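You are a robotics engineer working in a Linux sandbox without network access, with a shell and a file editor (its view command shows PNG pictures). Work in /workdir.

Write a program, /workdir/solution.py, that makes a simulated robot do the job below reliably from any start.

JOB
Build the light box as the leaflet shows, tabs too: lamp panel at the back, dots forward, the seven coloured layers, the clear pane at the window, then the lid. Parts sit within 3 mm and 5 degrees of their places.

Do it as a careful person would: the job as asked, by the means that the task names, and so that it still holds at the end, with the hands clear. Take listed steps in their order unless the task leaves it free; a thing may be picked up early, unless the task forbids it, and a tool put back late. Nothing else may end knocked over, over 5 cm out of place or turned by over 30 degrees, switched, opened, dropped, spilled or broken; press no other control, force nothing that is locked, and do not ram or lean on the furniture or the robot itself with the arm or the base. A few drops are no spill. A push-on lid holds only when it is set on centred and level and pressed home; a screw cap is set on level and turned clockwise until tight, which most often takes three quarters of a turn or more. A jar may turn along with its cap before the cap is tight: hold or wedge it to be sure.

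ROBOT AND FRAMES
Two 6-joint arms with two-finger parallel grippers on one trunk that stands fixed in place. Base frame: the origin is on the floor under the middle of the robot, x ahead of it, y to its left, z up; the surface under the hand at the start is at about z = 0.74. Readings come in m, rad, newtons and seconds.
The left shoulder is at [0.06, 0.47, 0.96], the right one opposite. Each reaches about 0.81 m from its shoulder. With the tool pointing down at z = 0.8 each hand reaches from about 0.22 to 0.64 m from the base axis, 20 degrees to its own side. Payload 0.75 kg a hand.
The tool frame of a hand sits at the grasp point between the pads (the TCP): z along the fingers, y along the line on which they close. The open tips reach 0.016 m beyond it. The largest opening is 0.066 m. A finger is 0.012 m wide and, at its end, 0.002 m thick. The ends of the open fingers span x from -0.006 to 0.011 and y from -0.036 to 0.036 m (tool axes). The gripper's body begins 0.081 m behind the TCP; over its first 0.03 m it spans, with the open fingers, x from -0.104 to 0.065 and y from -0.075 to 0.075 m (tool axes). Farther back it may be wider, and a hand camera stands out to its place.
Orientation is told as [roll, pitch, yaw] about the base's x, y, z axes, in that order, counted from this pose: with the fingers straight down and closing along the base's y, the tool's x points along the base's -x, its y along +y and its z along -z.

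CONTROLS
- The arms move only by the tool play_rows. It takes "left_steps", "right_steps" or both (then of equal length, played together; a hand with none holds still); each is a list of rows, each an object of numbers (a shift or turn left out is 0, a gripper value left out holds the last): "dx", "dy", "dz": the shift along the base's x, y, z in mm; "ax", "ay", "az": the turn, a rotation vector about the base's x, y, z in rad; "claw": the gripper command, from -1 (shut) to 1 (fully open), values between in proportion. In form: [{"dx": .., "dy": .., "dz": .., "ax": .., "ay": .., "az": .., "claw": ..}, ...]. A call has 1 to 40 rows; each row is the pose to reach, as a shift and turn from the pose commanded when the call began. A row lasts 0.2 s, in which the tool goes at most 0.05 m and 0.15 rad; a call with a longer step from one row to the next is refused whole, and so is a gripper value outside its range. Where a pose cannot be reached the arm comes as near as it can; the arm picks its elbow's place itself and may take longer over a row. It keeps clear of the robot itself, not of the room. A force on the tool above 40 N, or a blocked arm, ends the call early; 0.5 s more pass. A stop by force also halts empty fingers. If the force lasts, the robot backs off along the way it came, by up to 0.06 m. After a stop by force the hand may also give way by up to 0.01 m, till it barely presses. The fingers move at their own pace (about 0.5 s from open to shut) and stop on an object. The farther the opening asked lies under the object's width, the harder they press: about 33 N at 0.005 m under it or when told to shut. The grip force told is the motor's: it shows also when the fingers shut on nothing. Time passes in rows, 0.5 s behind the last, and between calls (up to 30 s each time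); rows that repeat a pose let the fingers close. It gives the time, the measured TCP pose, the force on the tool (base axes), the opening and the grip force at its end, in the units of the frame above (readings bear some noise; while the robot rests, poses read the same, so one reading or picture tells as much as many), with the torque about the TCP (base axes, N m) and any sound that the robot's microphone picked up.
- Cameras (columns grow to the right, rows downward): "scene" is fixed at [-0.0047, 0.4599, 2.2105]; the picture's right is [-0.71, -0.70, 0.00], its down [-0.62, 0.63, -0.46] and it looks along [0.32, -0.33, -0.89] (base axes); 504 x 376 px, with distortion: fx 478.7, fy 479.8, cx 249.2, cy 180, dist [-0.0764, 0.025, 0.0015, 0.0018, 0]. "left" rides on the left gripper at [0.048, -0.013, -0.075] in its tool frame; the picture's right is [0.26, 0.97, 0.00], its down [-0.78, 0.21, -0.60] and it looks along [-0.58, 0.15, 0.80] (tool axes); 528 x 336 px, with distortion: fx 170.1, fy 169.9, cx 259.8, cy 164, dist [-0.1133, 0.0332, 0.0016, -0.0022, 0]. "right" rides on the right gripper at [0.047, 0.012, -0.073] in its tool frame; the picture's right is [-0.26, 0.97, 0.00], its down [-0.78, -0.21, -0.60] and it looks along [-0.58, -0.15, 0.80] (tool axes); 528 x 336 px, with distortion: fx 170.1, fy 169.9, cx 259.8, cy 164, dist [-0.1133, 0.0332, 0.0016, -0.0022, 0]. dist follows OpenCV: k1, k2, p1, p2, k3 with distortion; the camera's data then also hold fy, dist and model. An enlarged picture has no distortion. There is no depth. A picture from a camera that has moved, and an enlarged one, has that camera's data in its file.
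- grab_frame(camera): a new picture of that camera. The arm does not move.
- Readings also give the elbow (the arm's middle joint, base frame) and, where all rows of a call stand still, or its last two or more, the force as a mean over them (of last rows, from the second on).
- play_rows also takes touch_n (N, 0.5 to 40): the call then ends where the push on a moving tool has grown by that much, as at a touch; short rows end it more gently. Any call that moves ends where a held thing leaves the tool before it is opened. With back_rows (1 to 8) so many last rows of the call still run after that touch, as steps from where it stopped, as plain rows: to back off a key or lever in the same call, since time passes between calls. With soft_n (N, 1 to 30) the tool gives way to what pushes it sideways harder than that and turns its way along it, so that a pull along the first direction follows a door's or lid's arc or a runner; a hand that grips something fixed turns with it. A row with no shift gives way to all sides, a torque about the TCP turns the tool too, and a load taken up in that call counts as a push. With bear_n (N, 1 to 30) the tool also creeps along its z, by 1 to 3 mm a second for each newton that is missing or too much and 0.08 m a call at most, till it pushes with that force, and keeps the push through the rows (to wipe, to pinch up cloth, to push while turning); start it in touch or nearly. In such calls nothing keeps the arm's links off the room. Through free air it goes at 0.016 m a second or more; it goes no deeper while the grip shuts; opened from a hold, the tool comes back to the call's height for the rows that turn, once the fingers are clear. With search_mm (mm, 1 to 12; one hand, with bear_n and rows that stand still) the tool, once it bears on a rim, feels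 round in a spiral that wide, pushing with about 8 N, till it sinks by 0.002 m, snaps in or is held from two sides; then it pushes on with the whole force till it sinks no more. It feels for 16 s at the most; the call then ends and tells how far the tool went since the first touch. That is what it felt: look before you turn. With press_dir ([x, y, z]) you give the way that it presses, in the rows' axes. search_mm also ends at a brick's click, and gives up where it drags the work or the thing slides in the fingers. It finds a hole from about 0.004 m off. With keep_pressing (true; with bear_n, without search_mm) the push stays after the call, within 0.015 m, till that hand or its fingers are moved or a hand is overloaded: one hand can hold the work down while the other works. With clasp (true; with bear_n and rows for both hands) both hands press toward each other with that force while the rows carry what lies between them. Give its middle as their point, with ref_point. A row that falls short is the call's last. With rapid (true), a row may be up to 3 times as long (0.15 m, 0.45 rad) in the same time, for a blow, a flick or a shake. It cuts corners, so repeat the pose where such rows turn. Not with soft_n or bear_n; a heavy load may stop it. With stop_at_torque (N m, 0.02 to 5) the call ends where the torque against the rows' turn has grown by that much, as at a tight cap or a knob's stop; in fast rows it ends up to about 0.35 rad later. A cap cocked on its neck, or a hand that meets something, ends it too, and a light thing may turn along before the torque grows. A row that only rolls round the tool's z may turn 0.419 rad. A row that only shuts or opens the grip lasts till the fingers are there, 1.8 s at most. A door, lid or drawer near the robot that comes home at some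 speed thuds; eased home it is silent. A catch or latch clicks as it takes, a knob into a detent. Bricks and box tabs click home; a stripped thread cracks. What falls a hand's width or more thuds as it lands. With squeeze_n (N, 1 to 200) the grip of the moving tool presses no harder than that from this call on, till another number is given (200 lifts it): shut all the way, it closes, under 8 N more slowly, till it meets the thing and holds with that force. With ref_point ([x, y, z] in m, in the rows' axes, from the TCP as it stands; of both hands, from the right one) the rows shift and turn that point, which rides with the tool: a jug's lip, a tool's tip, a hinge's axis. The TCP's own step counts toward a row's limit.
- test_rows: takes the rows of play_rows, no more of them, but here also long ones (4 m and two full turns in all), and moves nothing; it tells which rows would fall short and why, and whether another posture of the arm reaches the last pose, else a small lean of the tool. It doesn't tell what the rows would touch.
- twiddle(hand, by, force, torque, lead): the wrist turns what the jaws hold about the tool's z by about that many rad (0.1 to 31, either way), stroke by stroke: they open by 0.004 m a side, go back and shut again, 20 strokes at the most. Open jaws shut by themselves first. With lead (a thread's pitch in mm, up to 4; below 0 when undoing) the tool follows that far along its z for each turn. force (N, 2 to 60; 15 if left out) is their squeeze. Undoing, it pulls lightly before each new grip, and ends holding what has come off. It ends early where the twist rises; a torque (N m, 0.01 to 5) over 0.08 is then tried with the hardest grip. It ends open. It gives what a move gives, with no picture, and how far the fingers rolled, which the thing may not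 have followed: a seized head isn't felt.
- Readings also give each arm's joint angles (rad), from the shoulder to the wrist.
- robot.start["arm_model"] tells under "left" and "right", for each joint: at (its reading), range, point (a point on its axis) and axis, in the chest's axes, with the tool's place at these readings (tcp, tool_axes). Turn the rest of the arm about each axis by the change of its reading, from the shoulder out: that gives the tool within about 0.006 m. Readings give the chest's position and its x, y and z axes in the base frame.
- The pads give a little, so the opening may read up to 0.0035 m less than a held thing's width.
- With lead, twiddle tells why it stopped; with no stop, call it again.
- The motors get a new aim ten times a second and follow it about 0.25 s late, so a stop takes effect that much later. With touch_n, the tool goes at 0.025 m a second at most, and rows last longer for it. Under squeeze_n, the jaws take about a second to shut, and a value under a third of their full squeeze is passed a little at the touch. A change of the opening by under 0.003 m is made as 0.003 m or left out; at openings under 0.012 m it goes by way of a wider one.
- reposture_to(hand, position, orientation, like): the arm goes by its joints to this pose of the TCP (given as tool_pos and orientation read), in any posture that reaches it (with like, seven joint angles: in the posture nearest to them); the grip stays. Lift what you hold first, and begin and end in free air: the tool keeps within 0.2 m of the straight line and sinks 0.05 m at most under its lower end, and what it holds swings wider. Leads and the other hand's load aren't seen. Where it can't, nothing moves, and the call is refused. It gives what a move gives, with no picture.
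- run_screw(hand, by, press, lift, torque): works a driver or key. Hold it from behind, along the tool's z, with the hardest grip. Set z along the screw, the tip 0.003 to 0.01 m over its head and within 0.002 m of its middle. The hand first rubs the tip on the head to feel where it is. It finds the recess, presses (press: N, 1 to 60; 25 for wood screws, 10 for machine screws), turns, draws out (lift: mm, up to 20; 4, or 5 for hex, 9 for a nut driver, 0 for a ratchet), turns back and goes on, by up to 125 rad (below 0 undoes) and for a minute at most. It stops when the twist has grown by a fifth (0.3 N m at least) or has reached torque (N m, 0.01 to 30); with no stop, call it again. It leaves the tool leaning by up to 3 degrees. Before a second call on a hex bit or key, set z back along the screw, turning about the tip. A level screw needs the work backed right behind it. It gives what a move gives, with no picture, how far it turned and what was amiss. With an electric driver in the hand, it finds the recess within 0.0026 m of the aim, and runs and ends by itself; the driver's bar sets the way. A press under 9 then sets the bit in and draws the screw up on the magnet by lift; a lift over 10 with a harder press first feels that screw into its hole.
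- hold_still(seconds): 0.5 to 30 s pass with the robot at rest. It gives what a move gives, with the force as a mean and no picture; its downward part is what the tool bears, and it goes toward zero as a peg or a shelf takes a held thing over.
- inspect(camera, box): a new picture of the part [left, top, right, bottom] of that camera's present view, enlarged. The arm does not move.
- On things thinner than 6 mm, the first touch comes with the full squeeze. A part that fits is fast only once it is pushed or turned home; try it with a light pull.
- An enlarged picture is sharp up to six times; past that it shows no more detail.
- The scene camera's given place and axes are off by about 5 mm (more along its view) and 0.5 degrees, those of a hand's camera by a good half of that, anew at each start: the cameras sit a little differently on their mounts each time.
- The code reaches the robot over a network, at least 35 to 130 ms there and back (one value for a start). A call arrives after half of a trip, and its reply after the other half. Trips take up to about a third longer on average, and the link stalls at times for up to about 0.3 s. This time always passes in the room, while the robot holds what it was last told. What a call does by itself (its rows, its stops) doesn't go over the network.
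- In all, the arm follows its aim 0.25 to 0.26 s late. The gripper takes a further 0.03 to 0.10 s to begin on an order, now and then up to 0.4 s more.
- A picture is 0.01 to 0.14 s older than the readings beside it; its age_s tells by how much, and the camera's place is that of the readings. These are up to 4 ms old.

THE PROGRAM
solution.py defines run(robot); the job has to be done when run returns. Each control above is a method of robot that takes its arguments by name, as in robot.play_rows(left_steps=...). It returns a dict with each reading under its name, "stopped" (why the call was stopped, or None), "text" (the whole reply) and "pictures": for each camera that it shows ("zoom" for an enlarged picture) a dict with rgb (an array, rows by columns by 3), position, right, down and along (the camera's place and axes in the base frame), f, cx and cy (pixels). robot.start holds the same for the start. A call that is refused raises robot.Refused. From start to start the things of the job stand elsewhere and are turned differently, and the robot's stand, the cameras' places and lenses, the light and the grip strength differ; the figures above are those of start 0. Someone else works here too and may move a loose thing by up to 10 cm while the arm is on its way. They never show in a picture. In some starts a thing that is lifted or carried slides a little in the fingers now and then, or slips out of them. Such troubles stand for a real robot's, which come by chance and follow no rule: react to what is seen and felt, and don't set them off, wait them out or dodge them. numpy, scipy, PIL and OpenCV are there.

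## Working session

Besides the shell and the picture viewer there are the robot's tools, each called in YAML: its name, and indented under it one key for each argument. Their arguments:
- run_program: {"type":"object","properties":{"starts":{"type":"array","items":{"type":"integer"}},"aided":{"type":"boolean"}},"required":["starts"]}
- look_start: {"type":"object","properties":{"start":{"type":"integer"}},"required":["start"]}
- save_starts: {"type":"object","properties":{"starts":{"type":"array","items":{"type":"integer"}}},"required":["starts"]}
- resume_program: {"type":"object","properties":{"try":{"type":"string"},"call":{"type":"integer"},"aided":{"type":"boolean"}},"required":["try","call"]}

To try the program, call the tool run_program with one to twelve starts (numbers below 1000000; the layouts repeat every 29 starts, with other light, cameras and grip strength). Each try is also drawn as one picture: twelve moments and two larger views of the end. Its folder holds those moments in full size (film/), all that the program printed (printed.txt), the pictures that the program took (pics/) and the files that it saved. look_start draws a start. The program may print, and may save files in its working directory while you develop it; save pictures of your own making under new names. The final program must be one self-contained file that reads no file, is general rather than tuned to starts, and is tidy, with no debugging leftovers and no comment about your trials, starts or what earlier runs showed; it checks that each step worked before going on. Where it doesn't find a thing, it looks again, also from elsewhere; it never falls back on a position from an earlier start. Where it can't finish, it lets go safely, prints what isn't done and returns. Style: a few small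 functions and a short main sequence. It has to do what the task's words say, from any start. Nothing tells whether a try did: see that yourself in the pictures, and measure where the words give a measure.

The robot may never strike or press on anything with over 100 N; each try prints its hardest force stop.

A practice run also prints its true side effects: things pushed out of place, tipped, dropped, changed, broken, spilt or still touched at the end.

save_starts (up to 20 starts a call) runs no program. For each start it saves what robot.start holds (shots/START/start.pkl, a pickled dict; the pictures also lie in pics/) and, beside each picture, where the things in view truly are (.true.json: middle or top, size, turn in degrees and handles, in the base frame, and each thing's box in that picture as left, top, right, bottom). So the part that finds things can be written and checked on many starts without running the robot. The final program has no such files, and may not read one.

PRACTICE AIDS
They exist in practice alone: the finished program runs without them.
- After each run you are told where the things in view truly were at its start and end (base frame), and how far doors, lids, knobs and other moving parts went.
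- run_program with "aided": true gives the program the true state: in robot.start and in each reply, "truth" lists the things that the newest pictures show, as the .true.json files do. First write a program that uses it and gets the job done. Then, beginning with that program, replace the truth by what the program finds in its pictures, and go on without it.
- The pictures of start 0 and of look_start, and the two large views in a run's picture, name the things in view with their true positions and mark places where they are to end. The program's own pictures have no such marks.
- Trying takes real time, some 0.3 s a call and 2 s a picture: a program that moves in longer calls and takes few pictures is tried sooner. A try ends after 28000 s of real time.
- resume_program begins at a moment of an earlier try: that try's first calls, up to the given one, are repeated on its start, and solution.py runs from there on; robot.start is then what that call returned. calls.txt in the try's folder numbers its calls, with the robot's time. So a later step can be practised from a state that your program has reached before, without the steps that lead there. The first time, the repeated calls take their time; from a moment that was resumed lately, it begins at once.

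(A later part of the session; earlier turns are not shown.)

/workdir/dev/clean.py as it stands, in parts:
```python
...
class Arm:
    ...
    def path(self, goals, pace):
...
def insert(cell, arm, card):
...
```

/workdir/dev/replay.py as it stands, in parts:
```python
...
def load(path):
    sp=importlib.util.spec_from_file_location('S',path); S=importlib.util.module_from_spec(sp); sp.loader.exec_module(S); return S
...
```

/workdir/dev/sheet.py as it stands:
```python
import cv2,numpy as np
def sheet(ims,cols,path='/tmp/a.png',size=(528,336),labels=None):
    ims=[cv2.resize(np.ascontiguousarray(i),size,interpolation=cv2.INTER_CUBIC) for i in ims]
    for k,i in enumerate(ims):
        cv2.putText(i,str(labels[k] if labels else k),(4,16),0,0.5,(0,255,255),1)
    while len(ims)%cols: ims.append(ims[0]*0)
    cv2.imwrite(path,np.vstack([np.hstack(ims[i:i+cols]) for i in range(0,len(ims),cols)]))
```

```bash
cd /workdir/dev && cat p2_kit.py p3_arm.py
```

```text
# ---------------------------------------------------------------- the kit (mm)

BOARD = 0.748                                             # height of the board that the kit stands on, m
RIM, FLOOR, PITCH = 93, 8, 11                             # the frame's top, its floor, and from slot to slot
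LEAFLET = [("lamp panel", 42), ("pink layer", -42), ("orange layer", -14), ("yellow layer", 14),
           ("green layer", 42), ("teal layer", -42), ("blue layer", -14), ("purple layer", 14),
           ("clear pane", 42)]                            # from the back to the window, with each tab's place


def mirrored(x, y, z):
    return [(x, y, z), (x, (-y[1], -y[0]), z)]


def grid(xs, ys, zs):
    return np.array(list(product(xs, ys, zs))) * MM


def border(x, y, z):
    """Points round a level rectangle."""
    return np.r_[grid([-x, x], np.linspace(-y, y, 5), [z]), grid(np.linspace(-x, x, 5)[1:-1], [-y, y], [z])]


def frame_model():
    inside = (-65.6, 65.6)
    boxes = mirrored((-57, 57), (65.6, 72.5), (0, RIM)) + [
        ((52, 57), inside, (0, RIM)), ((-57, -52), inside, (84.4, RIM)), ((-57, -52), inside, (0, 13.8)),
        ((-52, 52), inside, (0, FLOOR))]
    for x in (np.arange(10) - 4.5) * PITCH:
        boxes += mirrored((max(x - 4, -52), min(x + 4, 52)), (59.6, 65.6), (FLOOR, 89.4))
        boxes += mirrored((x - 1.5, x + 1.5), (59.6, 65.6), (RIM - 1, RIM))
    frame = Thing("frame", boxes)
    frame.marks = [("white", 1, border(53, 68, RIM)), ("white", -1, np.r_[border(70, 86, 0), border(66, 82, RIM)])]
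    return frame


def card_model(name, tab):
    bar = {"lamp panel": 0, "clear pane": 5}.get(name, 8)
    y, z, low = 65 - bar, 85 - bar, 5 if name == "clear pane" else 62
    window = [[(-1, -y, z), (-1, y, z)], [(-1, y, low), (-1, y, z)], [(-1, -y, low), (-1, -y, z)]]
    card = Thing(name, [((-1, 1), (-65, 65), (0, 85)), ((-1, 1), (tab - 11, tab + 11), (85, 107))],
                 window if bar else [])
    colour = {"lamp": "red", "clear": "white"}.get(name.split()[0], name.split()[0])
    body = colour if bar else "white"
    card.tab, card.colour = tab, colour
    card.marks = [(colour, 0.5, grid([0], [tab - 7, tab, tab + 7], [92, 103])),
                  (body, 0.5, grid([0], np.linspace(-62, 62, 9), [83])),
                  (colour, -0.4, grid([0], [tab - 17, tab + 17], [98, 104])),
                  (body, -0.4, grid([0], [-70, 70], [78, 84])),
                  (body, -0.3, grid([5], [-tab - 8, -tab + 8], [90]))]
    return card


def rack_model(cards):
    """The two rails that hold a row of cards."""
    feet = np.array([card.pose[:3, 3] for card in cards])
    low, high = feet[:, 0].min() / MM, feet[:, 0].max() / MM
    return Thing("rack", mirrored((-14, high - low + 14), (37, 53), (0, 22.2)),
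                 local=pose([low * MM, feet[:, 1].mean(), BOARD]))


def lid_model():
    ring = [(10 * np.cos(a), 10 * np.sin(a), 57) for a in np.linspace(0, 2 * np.pi, 17)]
    lid = Thing("lid", [((-62, 62), (-77.5, 77.5), (0, 37))], list(zip(ring, ring[1:])))
    lid.marks = [("wood", 1, np.r_[border(56, 72, 37), border(30, 40, 37)]), ("wood", -0.8, border(72, 88, 20))]
    return lid


def fingertip_model(opening):
    lines = np.array([[(7.7, -0.1, 16), (-2, -0.1, 16)], [(-2, -0.1, 16), (-11.5, 2.6, -10)],
                      [(7.7, 2.4, 16), (12.9, 13.9, -10)]]) + [0, opening / MM / 2, 0]
    return Thing("fingertips", lines=np.r_[lines, lines * [1, -1, 1]])


def finger_boxes(opening):
    """Stepped boxes round the fingers: what they hide from a camera."""
    boxes, y = [], opening / MM / 2
    for z in (6, -4, -16, -30, -50):
        back = 16 - z
        boxes += mirrored((-3 - 0.37 * back, 9 + 0.25 * back), (y, y + 4 + 0.5 * back), (z, min(z + 20, 17)))
    return np.array(boxes) * MM


# ---------------------------------------------------------------- arms

class Arm:
    """One arm, steered in joint space so that friction and the readings' errors can be allowed for."""

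    JOINTS = [0, 1, 3, 4, 5, 6]
    PLAY = np.array([4.5, 15, 9, 4.5, 4.5, 4.5]) * 0.001  # half the dead band of each joint, rad
    WANDER = np.array([10, 12, 15, 45, 45, 45]) * 0.001   # how far each joint may be from its reading

    def __init__(self, robot, name):
        start, model = robot.start, robot.start["arm_model"][name]
        self.robot, self.name, self.side = robot, name, SIDE[name]
        self.chest = pose(start["chest position"], np.array(start["chest axes"]).T)
        self.zero, self.limits, self.points, self.axes = (
            np.array(model[key], float)[self.JOINTS] for key in ("at", "range", "point", "axis"))
        self.axes /= np.linalg.norm(self.axes, axis=1)[:, None]
        self.flange = pose(model["tcp"], np.array(model["tool_axes"]).T)
        self.errors = []                                  # pairs of (read angles, error seen there)
        self.hand = Thing(name + " hand")
        self.read(start)
        self.order, self.slack, self.sag = self.angles, np.zeros(6), np.zeros(6)
        mount = inv(self.hand.pose) @ camera_pose(start["pictures"][name])
        self.camera = Thing(name + " camera", local=mount, carrier=self.hand)

    def read(self, reply):
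        self.angles = np.array(reply[self.name + "_joint angles"])[self.JOINTS]
        self.opening = reply[self.name + "_opening"]
        shift, twist = self.error(self.angles)
        self.hand.local = shifted(self.forward(self.angles + twist), shift)
        self.hand.boxes = finger_boxes(self.opening)

    def look(self, box):
        return View(self.robot.inspect(camera=self.name, box=box)["pictures"]["zoom"], self.camera)

    def forward(self, q, jacobian=False):
        T, lines = self.chest, []
        for point, axis, R in zip(self.points, self.axes, turn(self.axes * (q - self.zero)[:, None])):
            lines.append((place(T, point), T[:3, :3] @ axis))
            T = T @ pose(point - R @ point, R)
        T = T @ self.flange
        if jacobian:
            points, axes = np.swapaxes(lines, 0, 1)
            return T, np.c_[np.cross(axes, T[:3, 3] - points), axes].T
        return T

    def inverse(self, goal, q):
        for _ in range(30):
            T, J = self.forward(q, True)
            miss = gap(T, goal)
            if np.abs(miss).max() < 1e-6:
                break
            step = np.linalg.solve(J.T @ J + 1e-5 * np.eye(6), J.T @ miss)
            q = q + step / max(1, np.abs(step).max() / 0.3)
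        return q

    def learn(self):
        """Keep in mind how the hand, as just seen, differs from its readings: by a shift and a twist of the wrist."""
        twist = np.zeros(6)
        for _ in range(4):
            T, J = self.forward(self.angles + twist, True)
            miss = gap(T, self.hand.pose)
            twist[3:] += np.linalg.solve(J[3:, 3:], miss[3:])
        self.errors.append((self.angles, np.r_[miss[:3], twist]))

    def error(self, q):
        """The shift and twist to expect where the joints read q."""
        if not self.errors:
            return np.zeros(3), np.zeros(6)
        places, errors = map(np.array, zip(*self.errors[::-1]))
        weights = (0.6 ** np.arange(len(places)) + 0.02) / (((places - q) ** 2).sum(1) + 0.002) ** 2
        return np.split(weights @ errors / weights.sum(), [3])

    def doubt(self):
        """How far off the hand may be; less so near postures in which it has been seen."""
        novelty = min([0.8] + [np.linalg.norm(self.angles - at) for at, _ in self.errors]) + 0.2
        return np.c_[self.forward(self.angles, True)[1] * self.WANDER, doubt(6, 0)[:, :3]] * novelty

    def posture(self, goal):
        """What the joints read at a tool pose, with the elbow up and the wrist bent down; None if out of reach."""
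        ahead = place(goal, [0, 0, -0.2]) - place(self.chest, self.points[1])
        q = self.inverse(goal, np.array([-self.side * np.arctan2(ahead[1], ahead[0]), 0.4, 1.5, 0, 1.2, 0]))
        if np.sin(q[4]) < 0:
            q = q * [1, 1, 1, 1, -1, 1] + [0, 0, 0, np.pi, 0, np.pi]
        q = (q + np.pi) % (2 * np.pi) - np.pi
        q[2] = max(q[2], 0.4)
        for _ in range(2):
            shift, twist = self.error(q)
            q = self.inverse(shifted(goal, -shift), q + twist) - twist
        there = np.abs(gap(self.forward(q + twist), shifted(goal, -shift))).max() < MM
        free = np.all((q > self.limits[:, 0] + 0.1) & (q < self.limits[:, 1] - 0.1))
        return q if there and free and q[2] > 0.3 and q[4] > 0.25 else None

    def path(self, goals, pace):
        path = [self.angles]
        for goal in goals:
            q0, q1 = path[-1], self.posture(goal)
            if q1 is None:
                raise Trouble(f"the {self.name} arm cannot reach {goal[:3, 3].round(3)}")
            between = [self.forward(q) for q in np.linspace(q0, q1, 9)]
            p0, p1 = between[0][:3, 3], between[-1][:3, 3]
            swing = 8 * max(np.linalg.norm(gap(A, B)[3:]) for A, B in zip(between, between[1:]))
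            n = int(max(np.linalg.norm(p1 - p0) / pace, swing / min(0.11, 5 * pace))) + 1
            for k in np.arange(1, n + 1) / n:
                q = q0 + k * (q1 - q0)
                path.append(self.inverse(pose(p0 + k * (p1 - p0), self.forward(q)[:3, :3]), q))
        return path

    def move(self, *goals, pace=0.035, then=None, claw=None):
        """Carry the tool along straight lines. `then` is the shift that will follow: the joints run
        up to the goal in that sense, so that they land repeatably and go on without a dead band."""
        path = self.path(goals, pace)
        if then is not None:
            sense = np.sign(self.inverse(shifted(self.forward(path[-1]), then), path[-1]) - path[-1])
            path += [path[-1] - sense * self.PLAY * k for k in (1, 1, 0.6, 0.3, 0)]
        orders = [self.order]
        for before, q in zip(path, path[1:]):
            self.slack = np.clip(self.slack + 8 * (q - before), -self.PLAY, self.PLAY)
            order = q + self.sag + self.slack
            step = gap(self.forward(orders[-1]), self.forward(order))
            n = int(max(np.linalg.norm(step[:3]) / 0.046, np.linalg.norm(step[3:]) / 0.14)) + 1
            orders += list(np.linspace(orders[-1], order, n + 1)[1:])
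        self.play(orders[1:] + orders[-1:], claw)
        trust = min(1, 0.45 + np.linalg.norm(path[-1] - path[0]))
        self.sag = self.sag + trust * (self.order - self.slack - self.angles - self.sag)

    def grip(self, claw):
        self.play([self.order] * 3, claw)

    def play(self, orders, claw):
        for batch in (orders[k:k + 40] for k in range(0, len(orders), 40)):
            origin, rows = self.forward(self.order), []
            for q in batch:
                step = gap(origin, self.forward(q)) * [1000, 1000, 1000, 1, 1, 1]
                rows.append(dict(zip(("dx", "dy", "dz", "ax", "ay", "az"), map(float, step))))
                if claw is not None:
                    rows[-1]["claw"] = claw
            reply = self.robot.play_rows(**{self.name + "_steps": rows})
            self.order = batch[-1]
            self.read(reply)
            if reply["stopped"]:
                self.order, self.slack, self.sag = self.angles, np.zeros(6), np.zeros(6)
                raise Trouble(f"the {self.name} arm was stopped: {reply['stopped']}")


def camera_pose(picture):
    axes = np.c_[picture["right"], picture["down"], picture["along"]]
    return pose(picture["position"], Rotation.from_matrix(axes).as_matrix())
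```

```bash
cd /workdir/dev && cat p4_survey.py p5_cards.py p6_lid.py p7_main.py wrap.py
```

```text
# ---------------------------------------------------------------- finding the kit

HUES = {"red": (1.25, -0.35), "pink": (0.70, 0.21), "orange": (0.73, -1.15), "yellow": (0.29, -1.65),
        "green": (-0.68, -0.99), "teal": (-1.07, -0.13), "blue": (-0.37, 0.51), "purple": (0.37, 0.65),
        "white": (0.07, -0.12), "wood": (0.38, -0.52)}    # log(red / green), log(blue / green)


def likeness(view, colour):
    """How well each pixel matches a colour, from 0 to 1."""
    logs = np.log(view.rgb + 2)
    hue = np.array(HUES[colour])
    width = np.array([0.12, 0.14]) + 0.25 * np.abs(hue)
    like = np.exp(-0.5 * (((logs[..., [0, 2]] - logs[..., 1:2] - hue) / width) ** 2).sum(2))
    if colour in ("white", "wood"):
        like *= np.clip((view.rgb.max(2) - 85) / 25, 0, 1)
    return np.float32(like)


def spot(view, thing, headings, known=(), step=2 * MM):
    """Stand the thing where the colours, away from known things, best match its marks; tells how well they do."""
    corner, cells = np.array([0.33, -0.55, BOARD]), (int(0.47 / step), int(1.1 / step))
    lens = np.array([[view.f, 0, view.centre[0]], [0, view.f, view.centre[1]], [0, 0, 1]]) @ inv(view.camera.pose)[:3]
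    likes = {colour: likeness(view, colour) for colour, _, _ in thing.marks}
    for like, other in product(likes.values(), known):
        cv2.fillConvexPoly(like, cv2.convexHull(np.int32(view.project(place(other.pose, other.points * 1.03)))), 0)
    best = (-np.inf, None)
    for heading in headings:
        axes, score = turn([0, 0, heading]), 0
        for colour, weight, points in thing.marks:
            for point in points @ axes.T + corner:
                grid = lens @ np.array([[step, 0, 0, 0], [0, step, 0, 0], [*point, 1]]).T
                score = score + weight / len(points) * cv2.warpPerspective(
                    likes[colour], grid, cells, flags=cv2.INTER_LINEAR | cv2.WARP_INVERSE_MAP)
        j, i = np.unravel_index(score.argmax(), score.shape)
        if score[j, i] > best[0]:
            best = (score[j, i], pose(corner + [i * step, j * step, 0], axes))
    thing.local = best[1]
    return best[0]


class Cell:
    """The robot and what it knows of the kit."""

    def __init__(self, robot):
        self.robot, self.lens = robot, robot.start["pictures"]["scene"]
        self.arms = {side: Arm(robot, name) for name, side in SIDE.items()}
        self.camera = Thing("scene camera", local=camera_pose(self.lens))
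        self.frame, self.lid = frame_model(), lid_model()
        self.cards = [card_model(*entry) for entry in LEAFLET]
        self.racks, self.done = {}, []

    def look(self, middle, reach):
        """A view from the scene camera of the space within reach of a middle."""
        lens = self.lens
        seen = place(inv(self.camera.pose), middle + np.array(list(product((-1, 1), repeat=3))) * reach)
        rays = seen[:, :2] / seen[:, 2:]
        pixels = rays * (1 + lens["dist"][0] * (rays ** 2).sum(1, keepdims=True)) * lens["f"] + [lens["cx"], lens["cy"]]
        box = np.r_[pixels.min(0).clip(0), np.minimum(pixels.max(0), lens["rgb"].shape[1::-1])]
        return View(self.robot.inspect(camera="scene", box=[int(b) for b in box])["pictures"]["zoom"], self.camera)


def park(arm, attempt=0):
    arm.move(pointing([0.24 - 0.03 * attempt, arm.side * (0.48 + 0.05 * attempt), 1.0], arm.side * 0.5, 0.3))


def calibrate(arm):
    """Find where the camera sits on the hand, from its view of the fingertips."""
    for attempt in range(3):
        park(arm, attempt)
        view, given = arm.look([150, 80, 390, 230]), arm.camera.local
        tips = fingertip_model(arm.opening)
        tips.carrier = arm.hand
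        locate([view], [tips], arm.camera, doubt(3.5, 0.01))
        if support(view, [tips]) > 0.6:
            return
        arm.camera.local = given


def find_frame(cell):
    frame = cell.frame
    spot(cell.look([0.55, 0, BOARD], [0.17, 0.3, 0.03]), frame, np.radians(range(-40, 41, 8)), step=4 * MM)
    view = cell.look(place(frame.pose, [0, 0, 0.05]), [0.08, 0.09, 0.05])
    locate([view], [frame], frame, doubt([6, 6, 0], [0, 0, 5]))
    for _ in range(2):
        refine([view], [frame], {frame: doubt([15, 15, 0], [0, 0, 3]), cell.camera: doubt([5, 5, 9], 0.5)},
               priors={cell.camera: camera_pose(cell.lens)})
    if support(view, [frame]) < 0.5:
        raise Trouble("the frame is not to be seen")


def find_cards(cell, cards):
    middle = cell.frame.pose[:3, 3]
    views = [cell.look([0.54, middle[1] + side * 0.22, BOARD + 0.07], [0.14, 0.12, 0.04]) for side in cell.arms]
    for card in cards:
        score, card.local = max(((spot(view, card, [0], [cell.frame]), card.local) for view in views), key=lambda found: found[0])
        if score < 0.25:
            raise Trouble(f"the {card.name} is not to be seen")
    for card in cards:
        locate(views, [card], card, about([0, 0, 0.085]) @ doubt([3, 3, 0.3], [0.2, 1, 1]), cards)
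        card.side = 1 if card.pose[1, 3] > middle[1] else -1
    for side in {card.side for card in cards}:
        cell.racks[side] = rack = rack_model([card for card in cards if card.side == side])
        locate(views, [rack], rack, doubt([2, 1, 0.1], [0, 0, 0.5]), cards)


def find_lid(cell):
    lid = cell.lid
    spot(cell.look([0.6, 0, BOARD], [0.17, 0.35, 0.03]), lid, np.radians(range(-90, 90, 10)), [cell.frame], 4 * MM)
    view = cell.look(place(lid.pose, [0, 0, 0.03]), [0.1, 0.1, 0.03])
    locate([view], [lid], lid, doubt([8, 8, 0], [0, 0, 7]), cell.cards + [cell.frame])
    if support(view, [lid], cell.cards + [cell.frame]) < 0.6:
        raise Trouble("the lid is not to be seen")


# ---------------------------------------------------------------- cards

LEAN = 0.87                                               # of the fingers from straight down, rad
OPEN, NARROW, AJAR, SHUT = 1.0, -0.35, -0.7, -1.0         # gripper commands
WIDE_BOX, FRONT_BOX = [100, 0, 428, 208], [115, 0, 415, 190]


def up(mm):
    return np.array([0, 0, mm * MM])


def back(tool, mm):
    return shifted(tool, -tool[:3, 2] * mm * MM)


def corner_grip(side):
    """The tool's pose, in a card's frame, with the fingertips on the top corner of that side."""
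    return pointing([0, side * 65 * MM, 87 * MM], -side * np.pi / 2, LEAN)


def slot(cell, card, height=FLOOR):
    """The card's pose over its slot, with its foot at that height."""
    return cell.frame.pose @ pose(np.array([(4 - cell.cards.index(card)) * PITCH, 0, height]) * MM)


def sight(cell, arm, box, things):
    """Look through the arm's camera and fix the hand's pose against things that stand still."""
    view = arm.look(box)
    blinds = [thing for thing in cell.cards + [cell.frame, cell.lid, arm.hand] if thing not in things]
    guess, spread = arm.hand.local, arm.doubt()
    for widen in (1, 2.5):
        arm.hand.local = guess
        locate([view], things, arm.hand, spread * widen, blinds)
        if support(view, things, blinds) > 0.4:
            arm.learn()
            return view
    arm.hand.local = guess
    raise Trouble(f"the {arm.name} camera does not show what it should")


def built(cell):
    return [cell.frame] + cell.done


def watch(cell, arm):
    """Put the arm's camera in front of the frame."""
    arm.move(cell.frame.pose @ pointing([-0.15, arm.side * 0.03, 0.22], -arm.side * 0.1, 0.85), claw=OPEN)
    sight(cell, arm, FRONT_BOX, built(cell))


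def check_rack(cell, arm, card):
    """Fix the hand's pose against the rack, and measure how the cards lean in it."""
    row = [other for other in cell.cards if other.side == card.side and other not in cell.done]
    things = row + [cell.racks[card.side], cell.frame]
    view, lean = sight(cell, arm, WIDE_BOX, things), doubt([1.2, 0.5, 0.1], [0.1, 1.5, 0.4])
    for other in row:
        locate([view], [other], other, lean, things + [arm.hand])
    refine([view], things, {arm.hand: arm.doubt(), **{other: lean for other in row}}, [arm.hand])
    arm.learn()
    note("rack", gap(card.pose @ corner_grip(arm.side), arm.hand.pose), support(view, things, [arm.hand]), support(view, [card], things + [arm.hand]))


def pick(cell, arm, card):
    def grip():
        return pose(place(card.pose, up(80)) - up(80), card.pose[:3, :3]) @ corner_grip(arm.side)

    above = shifted(back(grip(), 30), [-0.03, 0, 0.07])
    arm.move(shifted(above, up(40)), above, claw=0.2)
    check_rack(cell, arm, card)
    arm.move(back(grip(), 28), pace=0.015, claw=NARROW)
    check_rack(cell, arm, card)
    arm.move(grip(), pace=0.008)
    check_rack(cell, arm, card)
    arm.grip(SHUT)
    card.hand_to(arm.hand)
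    card.local[1, 3] = 0
    arm.move(shifted(arm.hand.pose, up(30)), pace=0.008)
    arm.move(shifted(arm.hand.pose, up(108)))


def track(cell, arm, card, slide):
    """Measure where the held card is, with the cameras of both hands."""
    other, still = cell.arms[-arm.side], built(cell)
    views = [sight(cell, arm, WIDE_BOX, still), sight(cell, other, FRONT_BOX, still)]
    blinds = [arm.hand, other.hand]
    spread = about(-card.local[:3, 3]) @ doubt([slide, 0.7, slide], [0.4 * slide, 0.7 * slide, 0.4 * slide])
    locate(views, [card], card, spread, still + blinds)
    refine(views, still + [card], {card: spread, arm.hand: arm.doubt() / 3, other.hand: other.doubt() / 3}, blinds)
    note("card", card.name[:5], gap(slot(cell, card, 0), card.pose), gap(inv(corner_grip(arm.side)), card.local), [support(v, [card], still + blinds) for v in views], [support(v, still, [card] + blinds) for v in views])
    return views


def insert(cell, arm, card):
    def holding(height):
        return slot(cell, card, height) @ inv(card.local)

    arm.move(holding(132))
    track(cell, arm, card, 3)
    arm.move(holding(RIM + 25), pace=0.01)
    for _ in range(5):
        arm.move(holding(RIM + 7), then=up(-10), pace=0.008)
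        track(cell, arm, card, 1)
        miss = gap(card.pose, slot(cell, card, RIM + 7))
        if abs(miss[0]) + 0.065 * abs(miss[5]) < 2.0 * MM and abs(miss[1]) < 1.3 * MM and abs(miss[3]) < 0.015:
            break
    arm.move(holding(RIM - 22), pace=0.004)
    track(cell, arm, card, 1.5)
    arm.move(holding(FLOOR + 20), pace=0.006)
    track(cell, arm, card, 1.5)
    arm.grip(AJAR)
    card.hand_to(None)
    card.local = slot(cell, card)
    arm.move(shifted(back(arm.hand.pose, 30), up(10)), pace=0.01)
    arm.move(shifted(back(arm.hand.pose, 30), up(50)))
    other = cell.arms[-arm.side]
    view = sight(cell, other, FRONT_BOX, built(cell))
    locate([view], [card], card, doubt([0.5, 0.5, 6], [0.5, 0.3, 0.2]), built(cell) + [other.hand])
    note("seated", gap(slot(cell, card), card.pose), support(view, [card], built(cell) + [other.hand]))
    cell.done.append(card)


# ---------------------------------------------------------------- lid

def knob_grip(heading):
    """The tool's pose, in the lid's frame, with the fingertips on the knob."""
    return pose(axes=turn([0, 0, heading])) @ pointing([-2 * MM, 0, 57 * MM], 0, LEAN)


def plan_carry(cell, goals):
    """The arm, grip and goal with which the lid is carried with the most reach to spare."""
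    def stretch(plan):
        arm, grip, goal = plan
        wrists = [place(lid @ grip, [0, 0, -0.2]) for lid in (cell.lid.pose, goal)]
        return max(np.linalg.norm(wrist - place(arm.chest, arm.points[1])) for wrist in wrists)

    plans = [(arm, knob_grip(heading), goal) for arm in cell.arms.values()
             for heading in np.radians(range(0, 360, 4)) for goal in goals]
    plan = min(plans, key=stretch)
    return plan, stretch(plan)


def pick_lid(cell, arm, grip):
    lid = cell.lid
    above = shifted(back(lid.pose @ grip, 40), up(50))
    arm.move(shifted(above, up(70)), above, claw=0.4)
    sight(cell, arm, WIDE_BOX, [lid])
    arm.move(back(lid.pose @ grip, 25), pace=0.015)
    sight(cell, arm, WIDE_BOX, [lid])
    arm.move(lid.pose @ grip, pace=0.008)
    sight(cell, arm, WIDE_BOX, [lid])
    note("knob", gap(lid.pose @ grip, arm.hand.pose))
    arm.grip(SHUT)
    note("opening", arm.opening * 1000)
    lid.hand_to(arm.hand)
    arm.move(shifted(back(arm.hand.pose, 10), up(40)), pace=0.012)


def run(robot):
    cell = Cell(robot)
    for arm in cell.arms.values():
        calibrate(arm)
    find_frame(cell)
    find_cards(cell, cell.cards)
    find_lid(cell)
    watcher = None
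    for card in cell.cards[:NCARDS]:
        arm, other = cell.arms[card.side], cell.arms[-card.side]
        pick(cell, arm, card)
        if watcher is not other:
            watch(cell, other)
            watcher = other
        insert(cell, arm, card)
    for arm in cell.arms.values():
        park(arm)
    (arm, grip, goal), stretch = plan_carry(cell, [cell.frame.pose @ pose(up(125), turn([0, 0, a])) for a in (0, np.pi)])
    note("stretch", stretch)
    pick_lid(cell, arm, grip)
    other = cell.arms[-arm.side]
    arm.move(shifted(back(arm.hand.pose, 60), up(90)), shifted(goal, [0, -0.03, 0.04]) @ grip)
    other.move(cell.frame.pose @ pointing([-0.02, 0.17, 0.22], -1.5, 0.9))
    sight(cell, other, FRONT_BOX, built(cell))
    arm.move(nudge(goal, [0, -0.03, 0.06, 0.7, 0, 0]) @ grip)
    other.look([100, 0, 428, 208]); other.look([180, 50, 350, 160])
    arm.move(nudge(goal, [0, -0.03, 0.06, 0.35, 0, 0]) @ grip)
    other.look([180, 50, 350, 160])
    arm.move(goal @ grip)
    other.move(cell.frame.pose @ pointing([-0.09, 0.14, 0.22], -1.0, 0.85))
    sight(cell, other, FRONT_BOX, built(cell)); arm.look(WIDE_BOX)


# ================= dev only
import pickle, time, traceback
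np.set_printoptions(precision=1, suppress=True, linewidth=200)
CALLS = []
def note(*a):
    print(f"[{len(CALLS)}]", *[(x * 1000 if isinstance(x, np.ndarray) else np.round(x, 2).tolist() if isinstance(x, list) else round(float(x), 2) if isinstance(x, float) else x) for x in a])
class Logged:
    def __init__(s, robot):
        s.r, s.start, s.Refused = robot, robot.start, robot.Refused
    def __getattr__(s, name):
        def call(**k):
            r = getattr(s.r, name)(**k)
            q = {a: b for a, b in r.items() if a != "pictures"}
            q["pictures"] = {c: {a: b for a, b in p.items() if a != "rgb"} for c, p in (r.get("pictures") or {}).items()}
            CALLS.append((name, k, q))
            if r.get("stopped"): note("STOPPED", r["stopped"])
            return r
        return call
_run, _locate, _spot = run, locate, spot
HOOK = None
def locate(views, things, mover, spread, blinds=()):
    before = mover.local
    _locate(views, things, mover, spread, blinds)
    if VERBOSE: note("  loc", mover.name, gap(before, mover.local), [support(v, things, blinds) for v in views])
    if HOOK: HOOK(views, things, mover, blinds)
def spot(view, thing, *a, **k):
    s = _spot(view, thing, *a, **k)
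    if VERBOSE and s > 0.2: note("  spot", thing.name, float(s), thing.pose[:3, 3])
    return s
def run(robot):
    t0 = time.process_time()
    try:
        _run(Logged(robot))
    except Exception:
        traceback.print_exc(file=__import__("sys").stdout)
    print("cpu", round(time.process_time() - t0), "t", max(c[2].get("t", 0) for c in CALLS), "calls", len(CALLS), "pics", sum(c[0] == "inspect" for c in CALLS))
    if type(robot).__name__ != "Replay":
        pickle.dump((robot.start, CALLS), open("log.pkl", "wb"))
```

```bash
cd /workdir && ls; ls runs 2>/dev/null | head -50; ls shots | head -40; cat /tmp/t3.py; cat dev/replay.py; cat dev/dbg.py; cat dev/truth.py; nproc; free -g
```

```text
dev
pics
runs
shots
solution.py
start0
002_start1
003_start10
004_start10
005_start1
006_start1
007_start0
007_start11
007_start12
007_start13
007_start16
007_start2
007_start3
007_start6
008_start0
008_start12
008_start13
008_start18
008_start6
009_start0
010_start0
011_start0
012_start0
013_start1
0
1
10
11
12
13
14
15
16
17
18
19
2
3
4
5
6
7
8
9
import sys,glob,pickle; sys.path[:0]=['/workdir/dev']
from clean import *; from replay import Replay; from sheet import sheet; from dbg import ov
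import clean
np.set_printoptions(precision=0,suppress=True,linewidth=170)
sets=[]
for f in sorted(glob.glob('/workdir/runs/008_*/log.pkl'))+['/workdir/runs/007_start2/log.pkl']:
    st,L=pickle.load(open(f,'rb')); sets.append((f[14:-8],st,[e['pic'] for e in L[1:4]]))
for d in sys.argv[1:]:
    d=glob.glob(f'/workdir/runs/{d}*')[0]; R=Replay(d); P=[]
    for n,k,_ in R.calls[:12]:
        r=getattr(R,n)(**k)
        if k.get('camera')=='scene': P.append(r['pictures']['zoom'])
    sets.append((d[14:],R.start,P[1:4]))
ims=[]
for name,st,P in sets:
    tr={t['name']:t for t in st['truth']}
    def tp(key): t=[v for k,v in tr.items() if all(w in k for w in key.split())][0]; return np.r_[t['centre'][:2],BOARD]
    cam=Thing('scene',local=camera_pose(P[0])); V=[View(p,cam) for p in P]
    fr=frame_model(); fr.local=F0=pose(tp('frame'))
    locate(V[:1],[fr],fr,doubt([15,15,0],[0,0,3])); refine(V[:1],[fr],{fr:doubt([15,15,0],[0,0,3]),cam:doubt([5,5,9],.5)})
    M=fr.local@inv(F0); out=[]
    for c in [card_model(*c) for c in LEAFLET]:
        r=sorted([(spot(v,c,[0],[fr]),np.linalg.norm(c.local[:3,3]-place(M,tp(c.name)))*1000) for v in V[1:]])[::-1]
        out.append(f"{c.name[:3]} {r[0][0]:.2f}/{r[1][0]:.2f} e{r[0][1]:.0f}")
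    print(name,' '.join(out)); ims.append(np.uint8(V[2].rgb.clip(0,255)[:,:,::-1]))
sheet(ims,4,size=(480,358))
"""replay.py RUN [calls to draw...]: runs /workdir/solution.py on the logged replies"""
import sys,pickle,glob,cv2,os,importlib.util,numpy as np
sys.path.insert(0,'/workdir/dev')
from dbg import ov; from sheet import sheet
class End(BaseException): pass
def load(path):
    sp=importlib.util.spec_from_file_location('S',path); S=importlib.util.module_from_spec(sp); sp.loader.exec_module(S); return S
class Replay:
    replay=True
    class Refused(Exception): pass
    def __init__(s,d,last=1e9):
        s.d=d; s.start,s.calls=pickle.load(open(d+'/log.pkl','rb')); s.i=0; s.last=last
        s.files=sorted((f for f in glob.glob(d+'/pics/*.png') if '/000_' not in f),key=lambda f:int(os.path.basename(f).split('_')[0]))
    def __getattr__(s,name):
        def call(**k):
            if s.i>=min(len(s.calls),s.last): raise End
            n,kk,r=s.calls[s.i]; s.i+=1
            if n!=name: print('diverged at',s.i,n,name); raise End
            r=dict(r); r['pictures']={c:dict(p,rgb=cv2.imread(s.files.pop(0))[:,:,::-1]) for c,p in r['pictures'].items()}
            return r
        return call
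if __name__=='__main__':
    d=glob.glob(f'/workdir/runs/{sys.argv[1]}*')[0]; want=[int(a) for a in sys.argv[2:]]
    S=load(d+'/solution.py' if os.environ.get('OLD') else '/workdir/solution.py'); ims={}; R=Replay(d,max(want) if want else 1e9)
    if want and not os.environ.get('V'): S.note=lambda *a:None; S.VERBOSE=False
    def hook(views,things,mover,blinds):
        for j,v in enumerate(views):
            if not hasattr(v,'n'): v.n=len(S.CALLS)-(len(views)-1-j)
            if v.n in want:
                v.all=getattr(v,'all',[])+[t for t in things if t not in getattr(v,'all',[])]
                ims[v.n]=ov(v,v.all,blinds)
    S.HOOK=hook
    try: S.run(R)
    except End: pass
    if ims: sheet(list(ims.values()),2 if len(ims)<5 else 3,size=(800,508) if len(ims)<5 else (640,406),labels=list(ims))
import cv2,numpy as np
def ov(view,things,blinds=(),k=2):
    im=cv2.resize(np.uint8(255*(np.clip(view.rgb[:,:,::-1],0,255)/255.)**.7),None,fx=k,fy=k,interpolation=cv2.INTER_CUBIC)
    o=view.outline(list(things),list(blinds)); u,n,_=view.linearise(o,[things[0]])
    if len(u):
        off=view.offsets(u,n,2)
        for x,f in zip(u,off):
            cv2.circle(im,tuple(np.round(((x+.5)*k-.5)*16).astype(int)),20,(0,255,0) if abs(f)<1 else (0,0,255),-1,cv2.LINE_AA,4)
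    return im
import sys,glob,pickle
d=glob.glob(f'/workdir/runs/{sys.argv[1]}*')[0]
st,C=pickle.load(open(d+'/log.pkl','rb')); last={}
for i,r in enumerate([st]+[c[2] for c in C]):
    out=[]
    for t in r.get('truth') or []:
        if 'centre' not in t or 'tilt' not in t: continue
        v=(t['centre'],t['yaw'],t['tilt']); n=t['name'].split(); n=n[-1] if n[-1] in('lid','frame','pane','board') else n[1] if n[1]=='lamp' else n[0]
        if n in last and last[n]!=v and (len(sys.argv)<3 or n in sys.argv[2:]): out.append(f"{n} {[round(1000*x) for x in v[0]]} {v[1]} {v[2]}")
        last[n]=v
    if out: print(i,'; '.join(out))
2
               total        used        free      shared  buff/cache   available
Mem:               3           0           3           0           0           3
Swap:              0           0           0
```

View /workdir/start0/pics/000_scene.png

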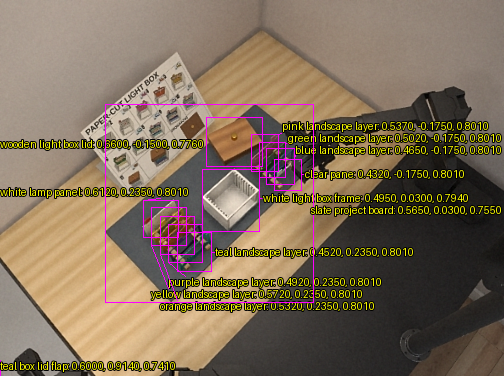

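```bash
cd /workdir && ls shots/1 shots/1/pics; python3 - <<'E'
import json,glob
for s in range(20):
    f=glob.glob(f'shots/{s}/pics/*scene*.true.json')[0]
    T=json.load(open(f))
    if isinstance(T,dict): T=T.get('things',T)
    if s==0: print(T[:3] if isinstance(T,list) else T)
    out=[]
    for t in T:
        n=t['name']
        if any(w in n for w in ('layer','lamp','pane','frame','box lid')) and 'flap' not in n:
            out.append(f"{n.split()[0][:4] if 'layer' in n else n.split()[-1][:5]} {t['centre'][0]*1000:.0f},{t['centre'][1]*1000:.0f},{t.get('yaw')}")
    print(s,' | '.join(sorted(out)))
E
```

```text
shots/1:
pics
start.pkl

shots/1/pics:
000_left.json
000_left.png
000_left.true.json
000_right.json
000_right.png
000_right.true.json
000_scene.json
000_scene.png
000_scene.true.json
[{'name': 'clear pane', 'centre': [0.432, -0.175, 0.801], 'size': [0.13, 0.002, 0.107], 'yaw': -90.0, 'tilt': 2, 'foot_top_z': [0.748, 0.855], 'box': [274, 159, 301, 190]}, {'name': 'purple landscape layer', 'centre': [0.492, 0.235, 0.801], 'size': [0.13, 0.002, 0.107], 'yaw': -90.0, 'tilt': 2, 'foot_top_z': [0.748, 0.855], 'box': [168, 224, 202, 262]}, {'name': 'blue landscape layer', 'centre': [0.465, -0.175, 0.801], 'size': [0.13, 0.002, 0.107], 'yaw': -90.0, 'tilt': 0, 'foot_top_z': [0.748, 0.855], 'box': [266, 148, 294, 184]}]
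0 blue 465,-175,-90.0 | frame 495,30,-90.0 | gree 502,-175,-90.0 | lid 660,-150,75.0 | oran 532,235,-90.0 | pane 432,-175,-90.0 | panel 612,235,-90.0 | pink 537,-175,-90.0 | purp 492,235,-90.0 | teal 452,235,-90.0 | yell 572,235,-90.0
1 blue 465,-175,-90.0 | frame 495,30,-90.0 | gree 502,-175,-90.0 | lid 635,-175,-90.0 | oran 532,235,-90.0 | pane 432,-175,-90.0 | panel 612,235,-90.0 | pink 537,-175,-90.0 | purp 492,235,-90.0 | teal 452,235,-90.0 | yell 572,235,-90.0
2 blue 465,-275,-90.0 | frame 495,-70,-90.0 | gree 502,-275,-90.0 | lid 662,-195,-99.0 | oran 532,135,-90.0 | pane 432,-275,-90.0 | panel 612,135,-90.0 | pink 537,-275,-90.0 | purp 492,135,-90.0 | teal 452,135,-90.0 | yell 572,135,-90.0
3 blue 465,-175,-90.0 | frame 495,30,-90.0 | gree 502,-175,-90.0 | lid 668,-72,-18.0 | oran 532,235,-90.0 | pane 432,-175,-90.0 | panel 612,235,-90.0 | pink 537,-175,-90.0 | purp 492,235,-90.0 | teal 452,235,-90.0 | yell 572,235,-90.0
4 blue 465,-175,-90.0 | frame 495,30,-90.0 | gree 502,-175,-90.0 | lid 672,-85,-175.0 | oran 532,235,-90.0 | pane 432,-175,-90.0 | panel 612,235,-90.0 | pink 537,-175,-90.0 | purp 492,235,-90.0 | teal 452,235,-90.0 | yell 572,235,-90.0
5 blue 465,-175,-90.0 | frame 495,30,-90.0 | gree 502,-175,-90.0 | lid 665,-102,34.0 | oran 532,235,-90.0 | pane 432,-175,-90.0 | panel 612,235,-90.0 | pink 537,-175,-90.0 | purp 492,235,-90.0 | teal 452,235,-90.0 | yell 572,235,-90.0
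6 blue 465,-175,-90.0 | frame 495,30,-90.0 | gree 502,-175,-90.0 | lid 649,-174,28.0 | oran 532,235,-90.0 | pane 432,-175,-90.0 | panel 612,235,-90.0 | pink 537,-175,-90.0 | purp 492,235,-90.0 | teal 452,235,-90.0 | yell 572,235,-90.0
7 blue 465,-175,-90.0 | frame 495,30,-90.0 | gree 502,-175,-90.0 | lid 657,-121,-178.0 | oran 532,235,-90.0 | pane 432,-175,-90.0 | panel 612,235,-90.0 | pink 537,-175,-90.0 | purp 492,235,-90.0 | teal 452,235,-90.0 | yell 572,235,-90.0
8 blue 465,-175,-90.0 | frame 495,30,-90.0 | gree 502,-175,-90.0 | lid 659,-172,-102.0 | oran 532,235,-90.0 | pane 432,-175,-90.0 | panel 612,235,-90.0 | pink 537,-175,-90.0 | purp 492,235,-90.0 | teal 452,235,-90.0 | yell 572,235,-90.0
9 blue 465,-175,-90.0 | frame 495,30,-90.0 | gree 502,-175,-90.0 | lid 623,-169,-81.0 | oran 532,235,-90.0 | pane 432,-175,-90.0 | panel 612,235,-90.0 | pink 537,-175,-90.0 | purp 492,235,-90.0 | teal 452,235,-90.0 | yell 572,235,-90.0
10 blue 465,-175,-90.0 | frame 495,30,-90.0 | gree 502,-175,-90.0 | lid 663,-155,-144.0 | oran 532,235,-90.0 | pane 432,-175,-90.0 | panel 612,235,-90.0 | pink 537,-175,-90.0 | purp 492,235,-90.0 | teal 452,235,-90.0 | yell 572,235,-90.0
11 blue 465,-175,-90.0 | frame 495,30,-90.0 | gree 502,-175,-90.0 | lid 660,-160,137.0 | oran 532,235,-90.0 | pane 432,-175,-90.0 | panel 612,235,-90.0 | pink 537,-175,-90.0 | purp 492,235,-90.0 | teal 452,235,-90.0 | yell 572,235,-90.0
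12 blue 465,-175,-90.0 | frame 495,30,-90.0 | gree 502,-175,-90.0 | lid 633,-85,88.0 | oran 532,235,-90.0 | pane 432,-175,-90.0 | panel 612,235,-90.0 | pink 537,-175,-90.0 | purp 492,235,-90.0 | teal 452,235,-90.0 | yell 572,235,-90.0
13 blue 465,-175,-90.0 | frame 495,30,-90.0 | gree 502,-175,-90.0 | lid 658,-136,101.0 | oran 532,235,-90.0 | pane 432,-175,-90.0 | panel 612,235,-90.0 | pink 537,-175,-90.0 | purp 492,235,-90.0 | teal 452,235,-90.0 | yell 572,235,-90.0
14 blue 465,-175,-90.0 | frame 495,30,-90.0 | gree 502,-175,-90.0 | lid 635,-175,-90.0 | oran 532,235,-90.0 | pane 432,-175,-90.0 | panel 612,235,-90.0 | pink 537,-175,-90.0 | purp 492,235,-90.0 | teal 452,235,-90.0 | yell 572,235,-90.0
15 blue 465,-175,-90.0 | frame 495,30,-90.0 | gree 502,-175,-90.0 | lid 635,-175,-90.0 | oran 532,235,-90.0 | pane 432,-175,-90.0 | panel 612,235,-90.0 | pink 537,-175,-90.0 | purp 492,235,-90.0 | teal 452,235,-90.0 | yell 572,235,-90.0
16 blue 465,-175,-90.0 | frame 495,30,-90.0 | gree 502,-175,-90.0 | lid 667,-171,-63.0 | oran 532,235,-90.0 | pane 432,-175,-90.0 | panel 612,235,-90.0 | pink 537,-175,-90.0 | purp 492,235,-90.0 | teal 452,235,-90.0 | yell 572,235,-90.0
17 blue 465,-175,-90.0 | frame 495,30,-90.0 | gree 502,-175,-90.0 | lid 667,-105,66.0 | oran 532,235,-90.0 | pane 432,-175,-90.0 | panel 612,235,-90.0 | pink 537,-175,-90.0 | purp 492,235,-90.0 | teal 452,235,-90.0 | yell 572,235,-90.0
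18 blue 465,-275,-90.0 | frame 495,-70,-90.0 | gree 502,-275,-90.0 | lid 600,908,None | lid 656,-165,13.0 | oran 532,135,-90.0 | pane 432,-275,-90.0 | panel 612,135,-90.0 | pink 537,-275,-90.0 | purp 492,135,-90.0 | teal 452,135,-90.0 | yell 572,135,-90.0
19 blue 465,-175,-90.0 | frame 495,30,-90.0 | gree 502,-175,-90.0 | lid 701,-173,-92.0 | oran 532,235,-90.0 | pane 432,-175,-90.0 | panel 612,235,-90.0 | pink 537,-175,-90.0 | purp 492,235,-90.0 | teal 452,235,-90.0 | yell 572,235,-90.0
```

```bash
cd /workdir && python3 - <<'E'
import pickle,cv2,numpy as np,sys
sys.path.insert(0,'dev')
from sheet import sheet
ims=[]
for s in range(20):
    st=pickle.load(open(f'shots/{s}/start.pkl','rb'))
    p=st['pictures']['scene']
    R=np.c_[p['right'],p['down'],p['along']]
    # rectify leaflet region
    c=np.array([0.86,0.03,0.86]); v=R.T@(c-np.array(p['position'])); u=v[:2]/v[2]*p['f']+[p['cx'],p['cy']]
    x,y=map(int,u); im=np.pad(p['rgb'],((100,100),(100,100),(0,0)))[y+20:y+180,x+10:x+190,::-1]
    ims.append(cv2.resize(im,None,fx=2,fy=2,interpolation=cv2.INTER_CUBIC))
sheet(ims,5,size=(360,320),labels=list(range(20)))
E
ls -la /tmp/a.png
```

```text
-rw-r--r-- 1 agent agent 3605002 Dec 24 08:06 /tmp/a.png
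```

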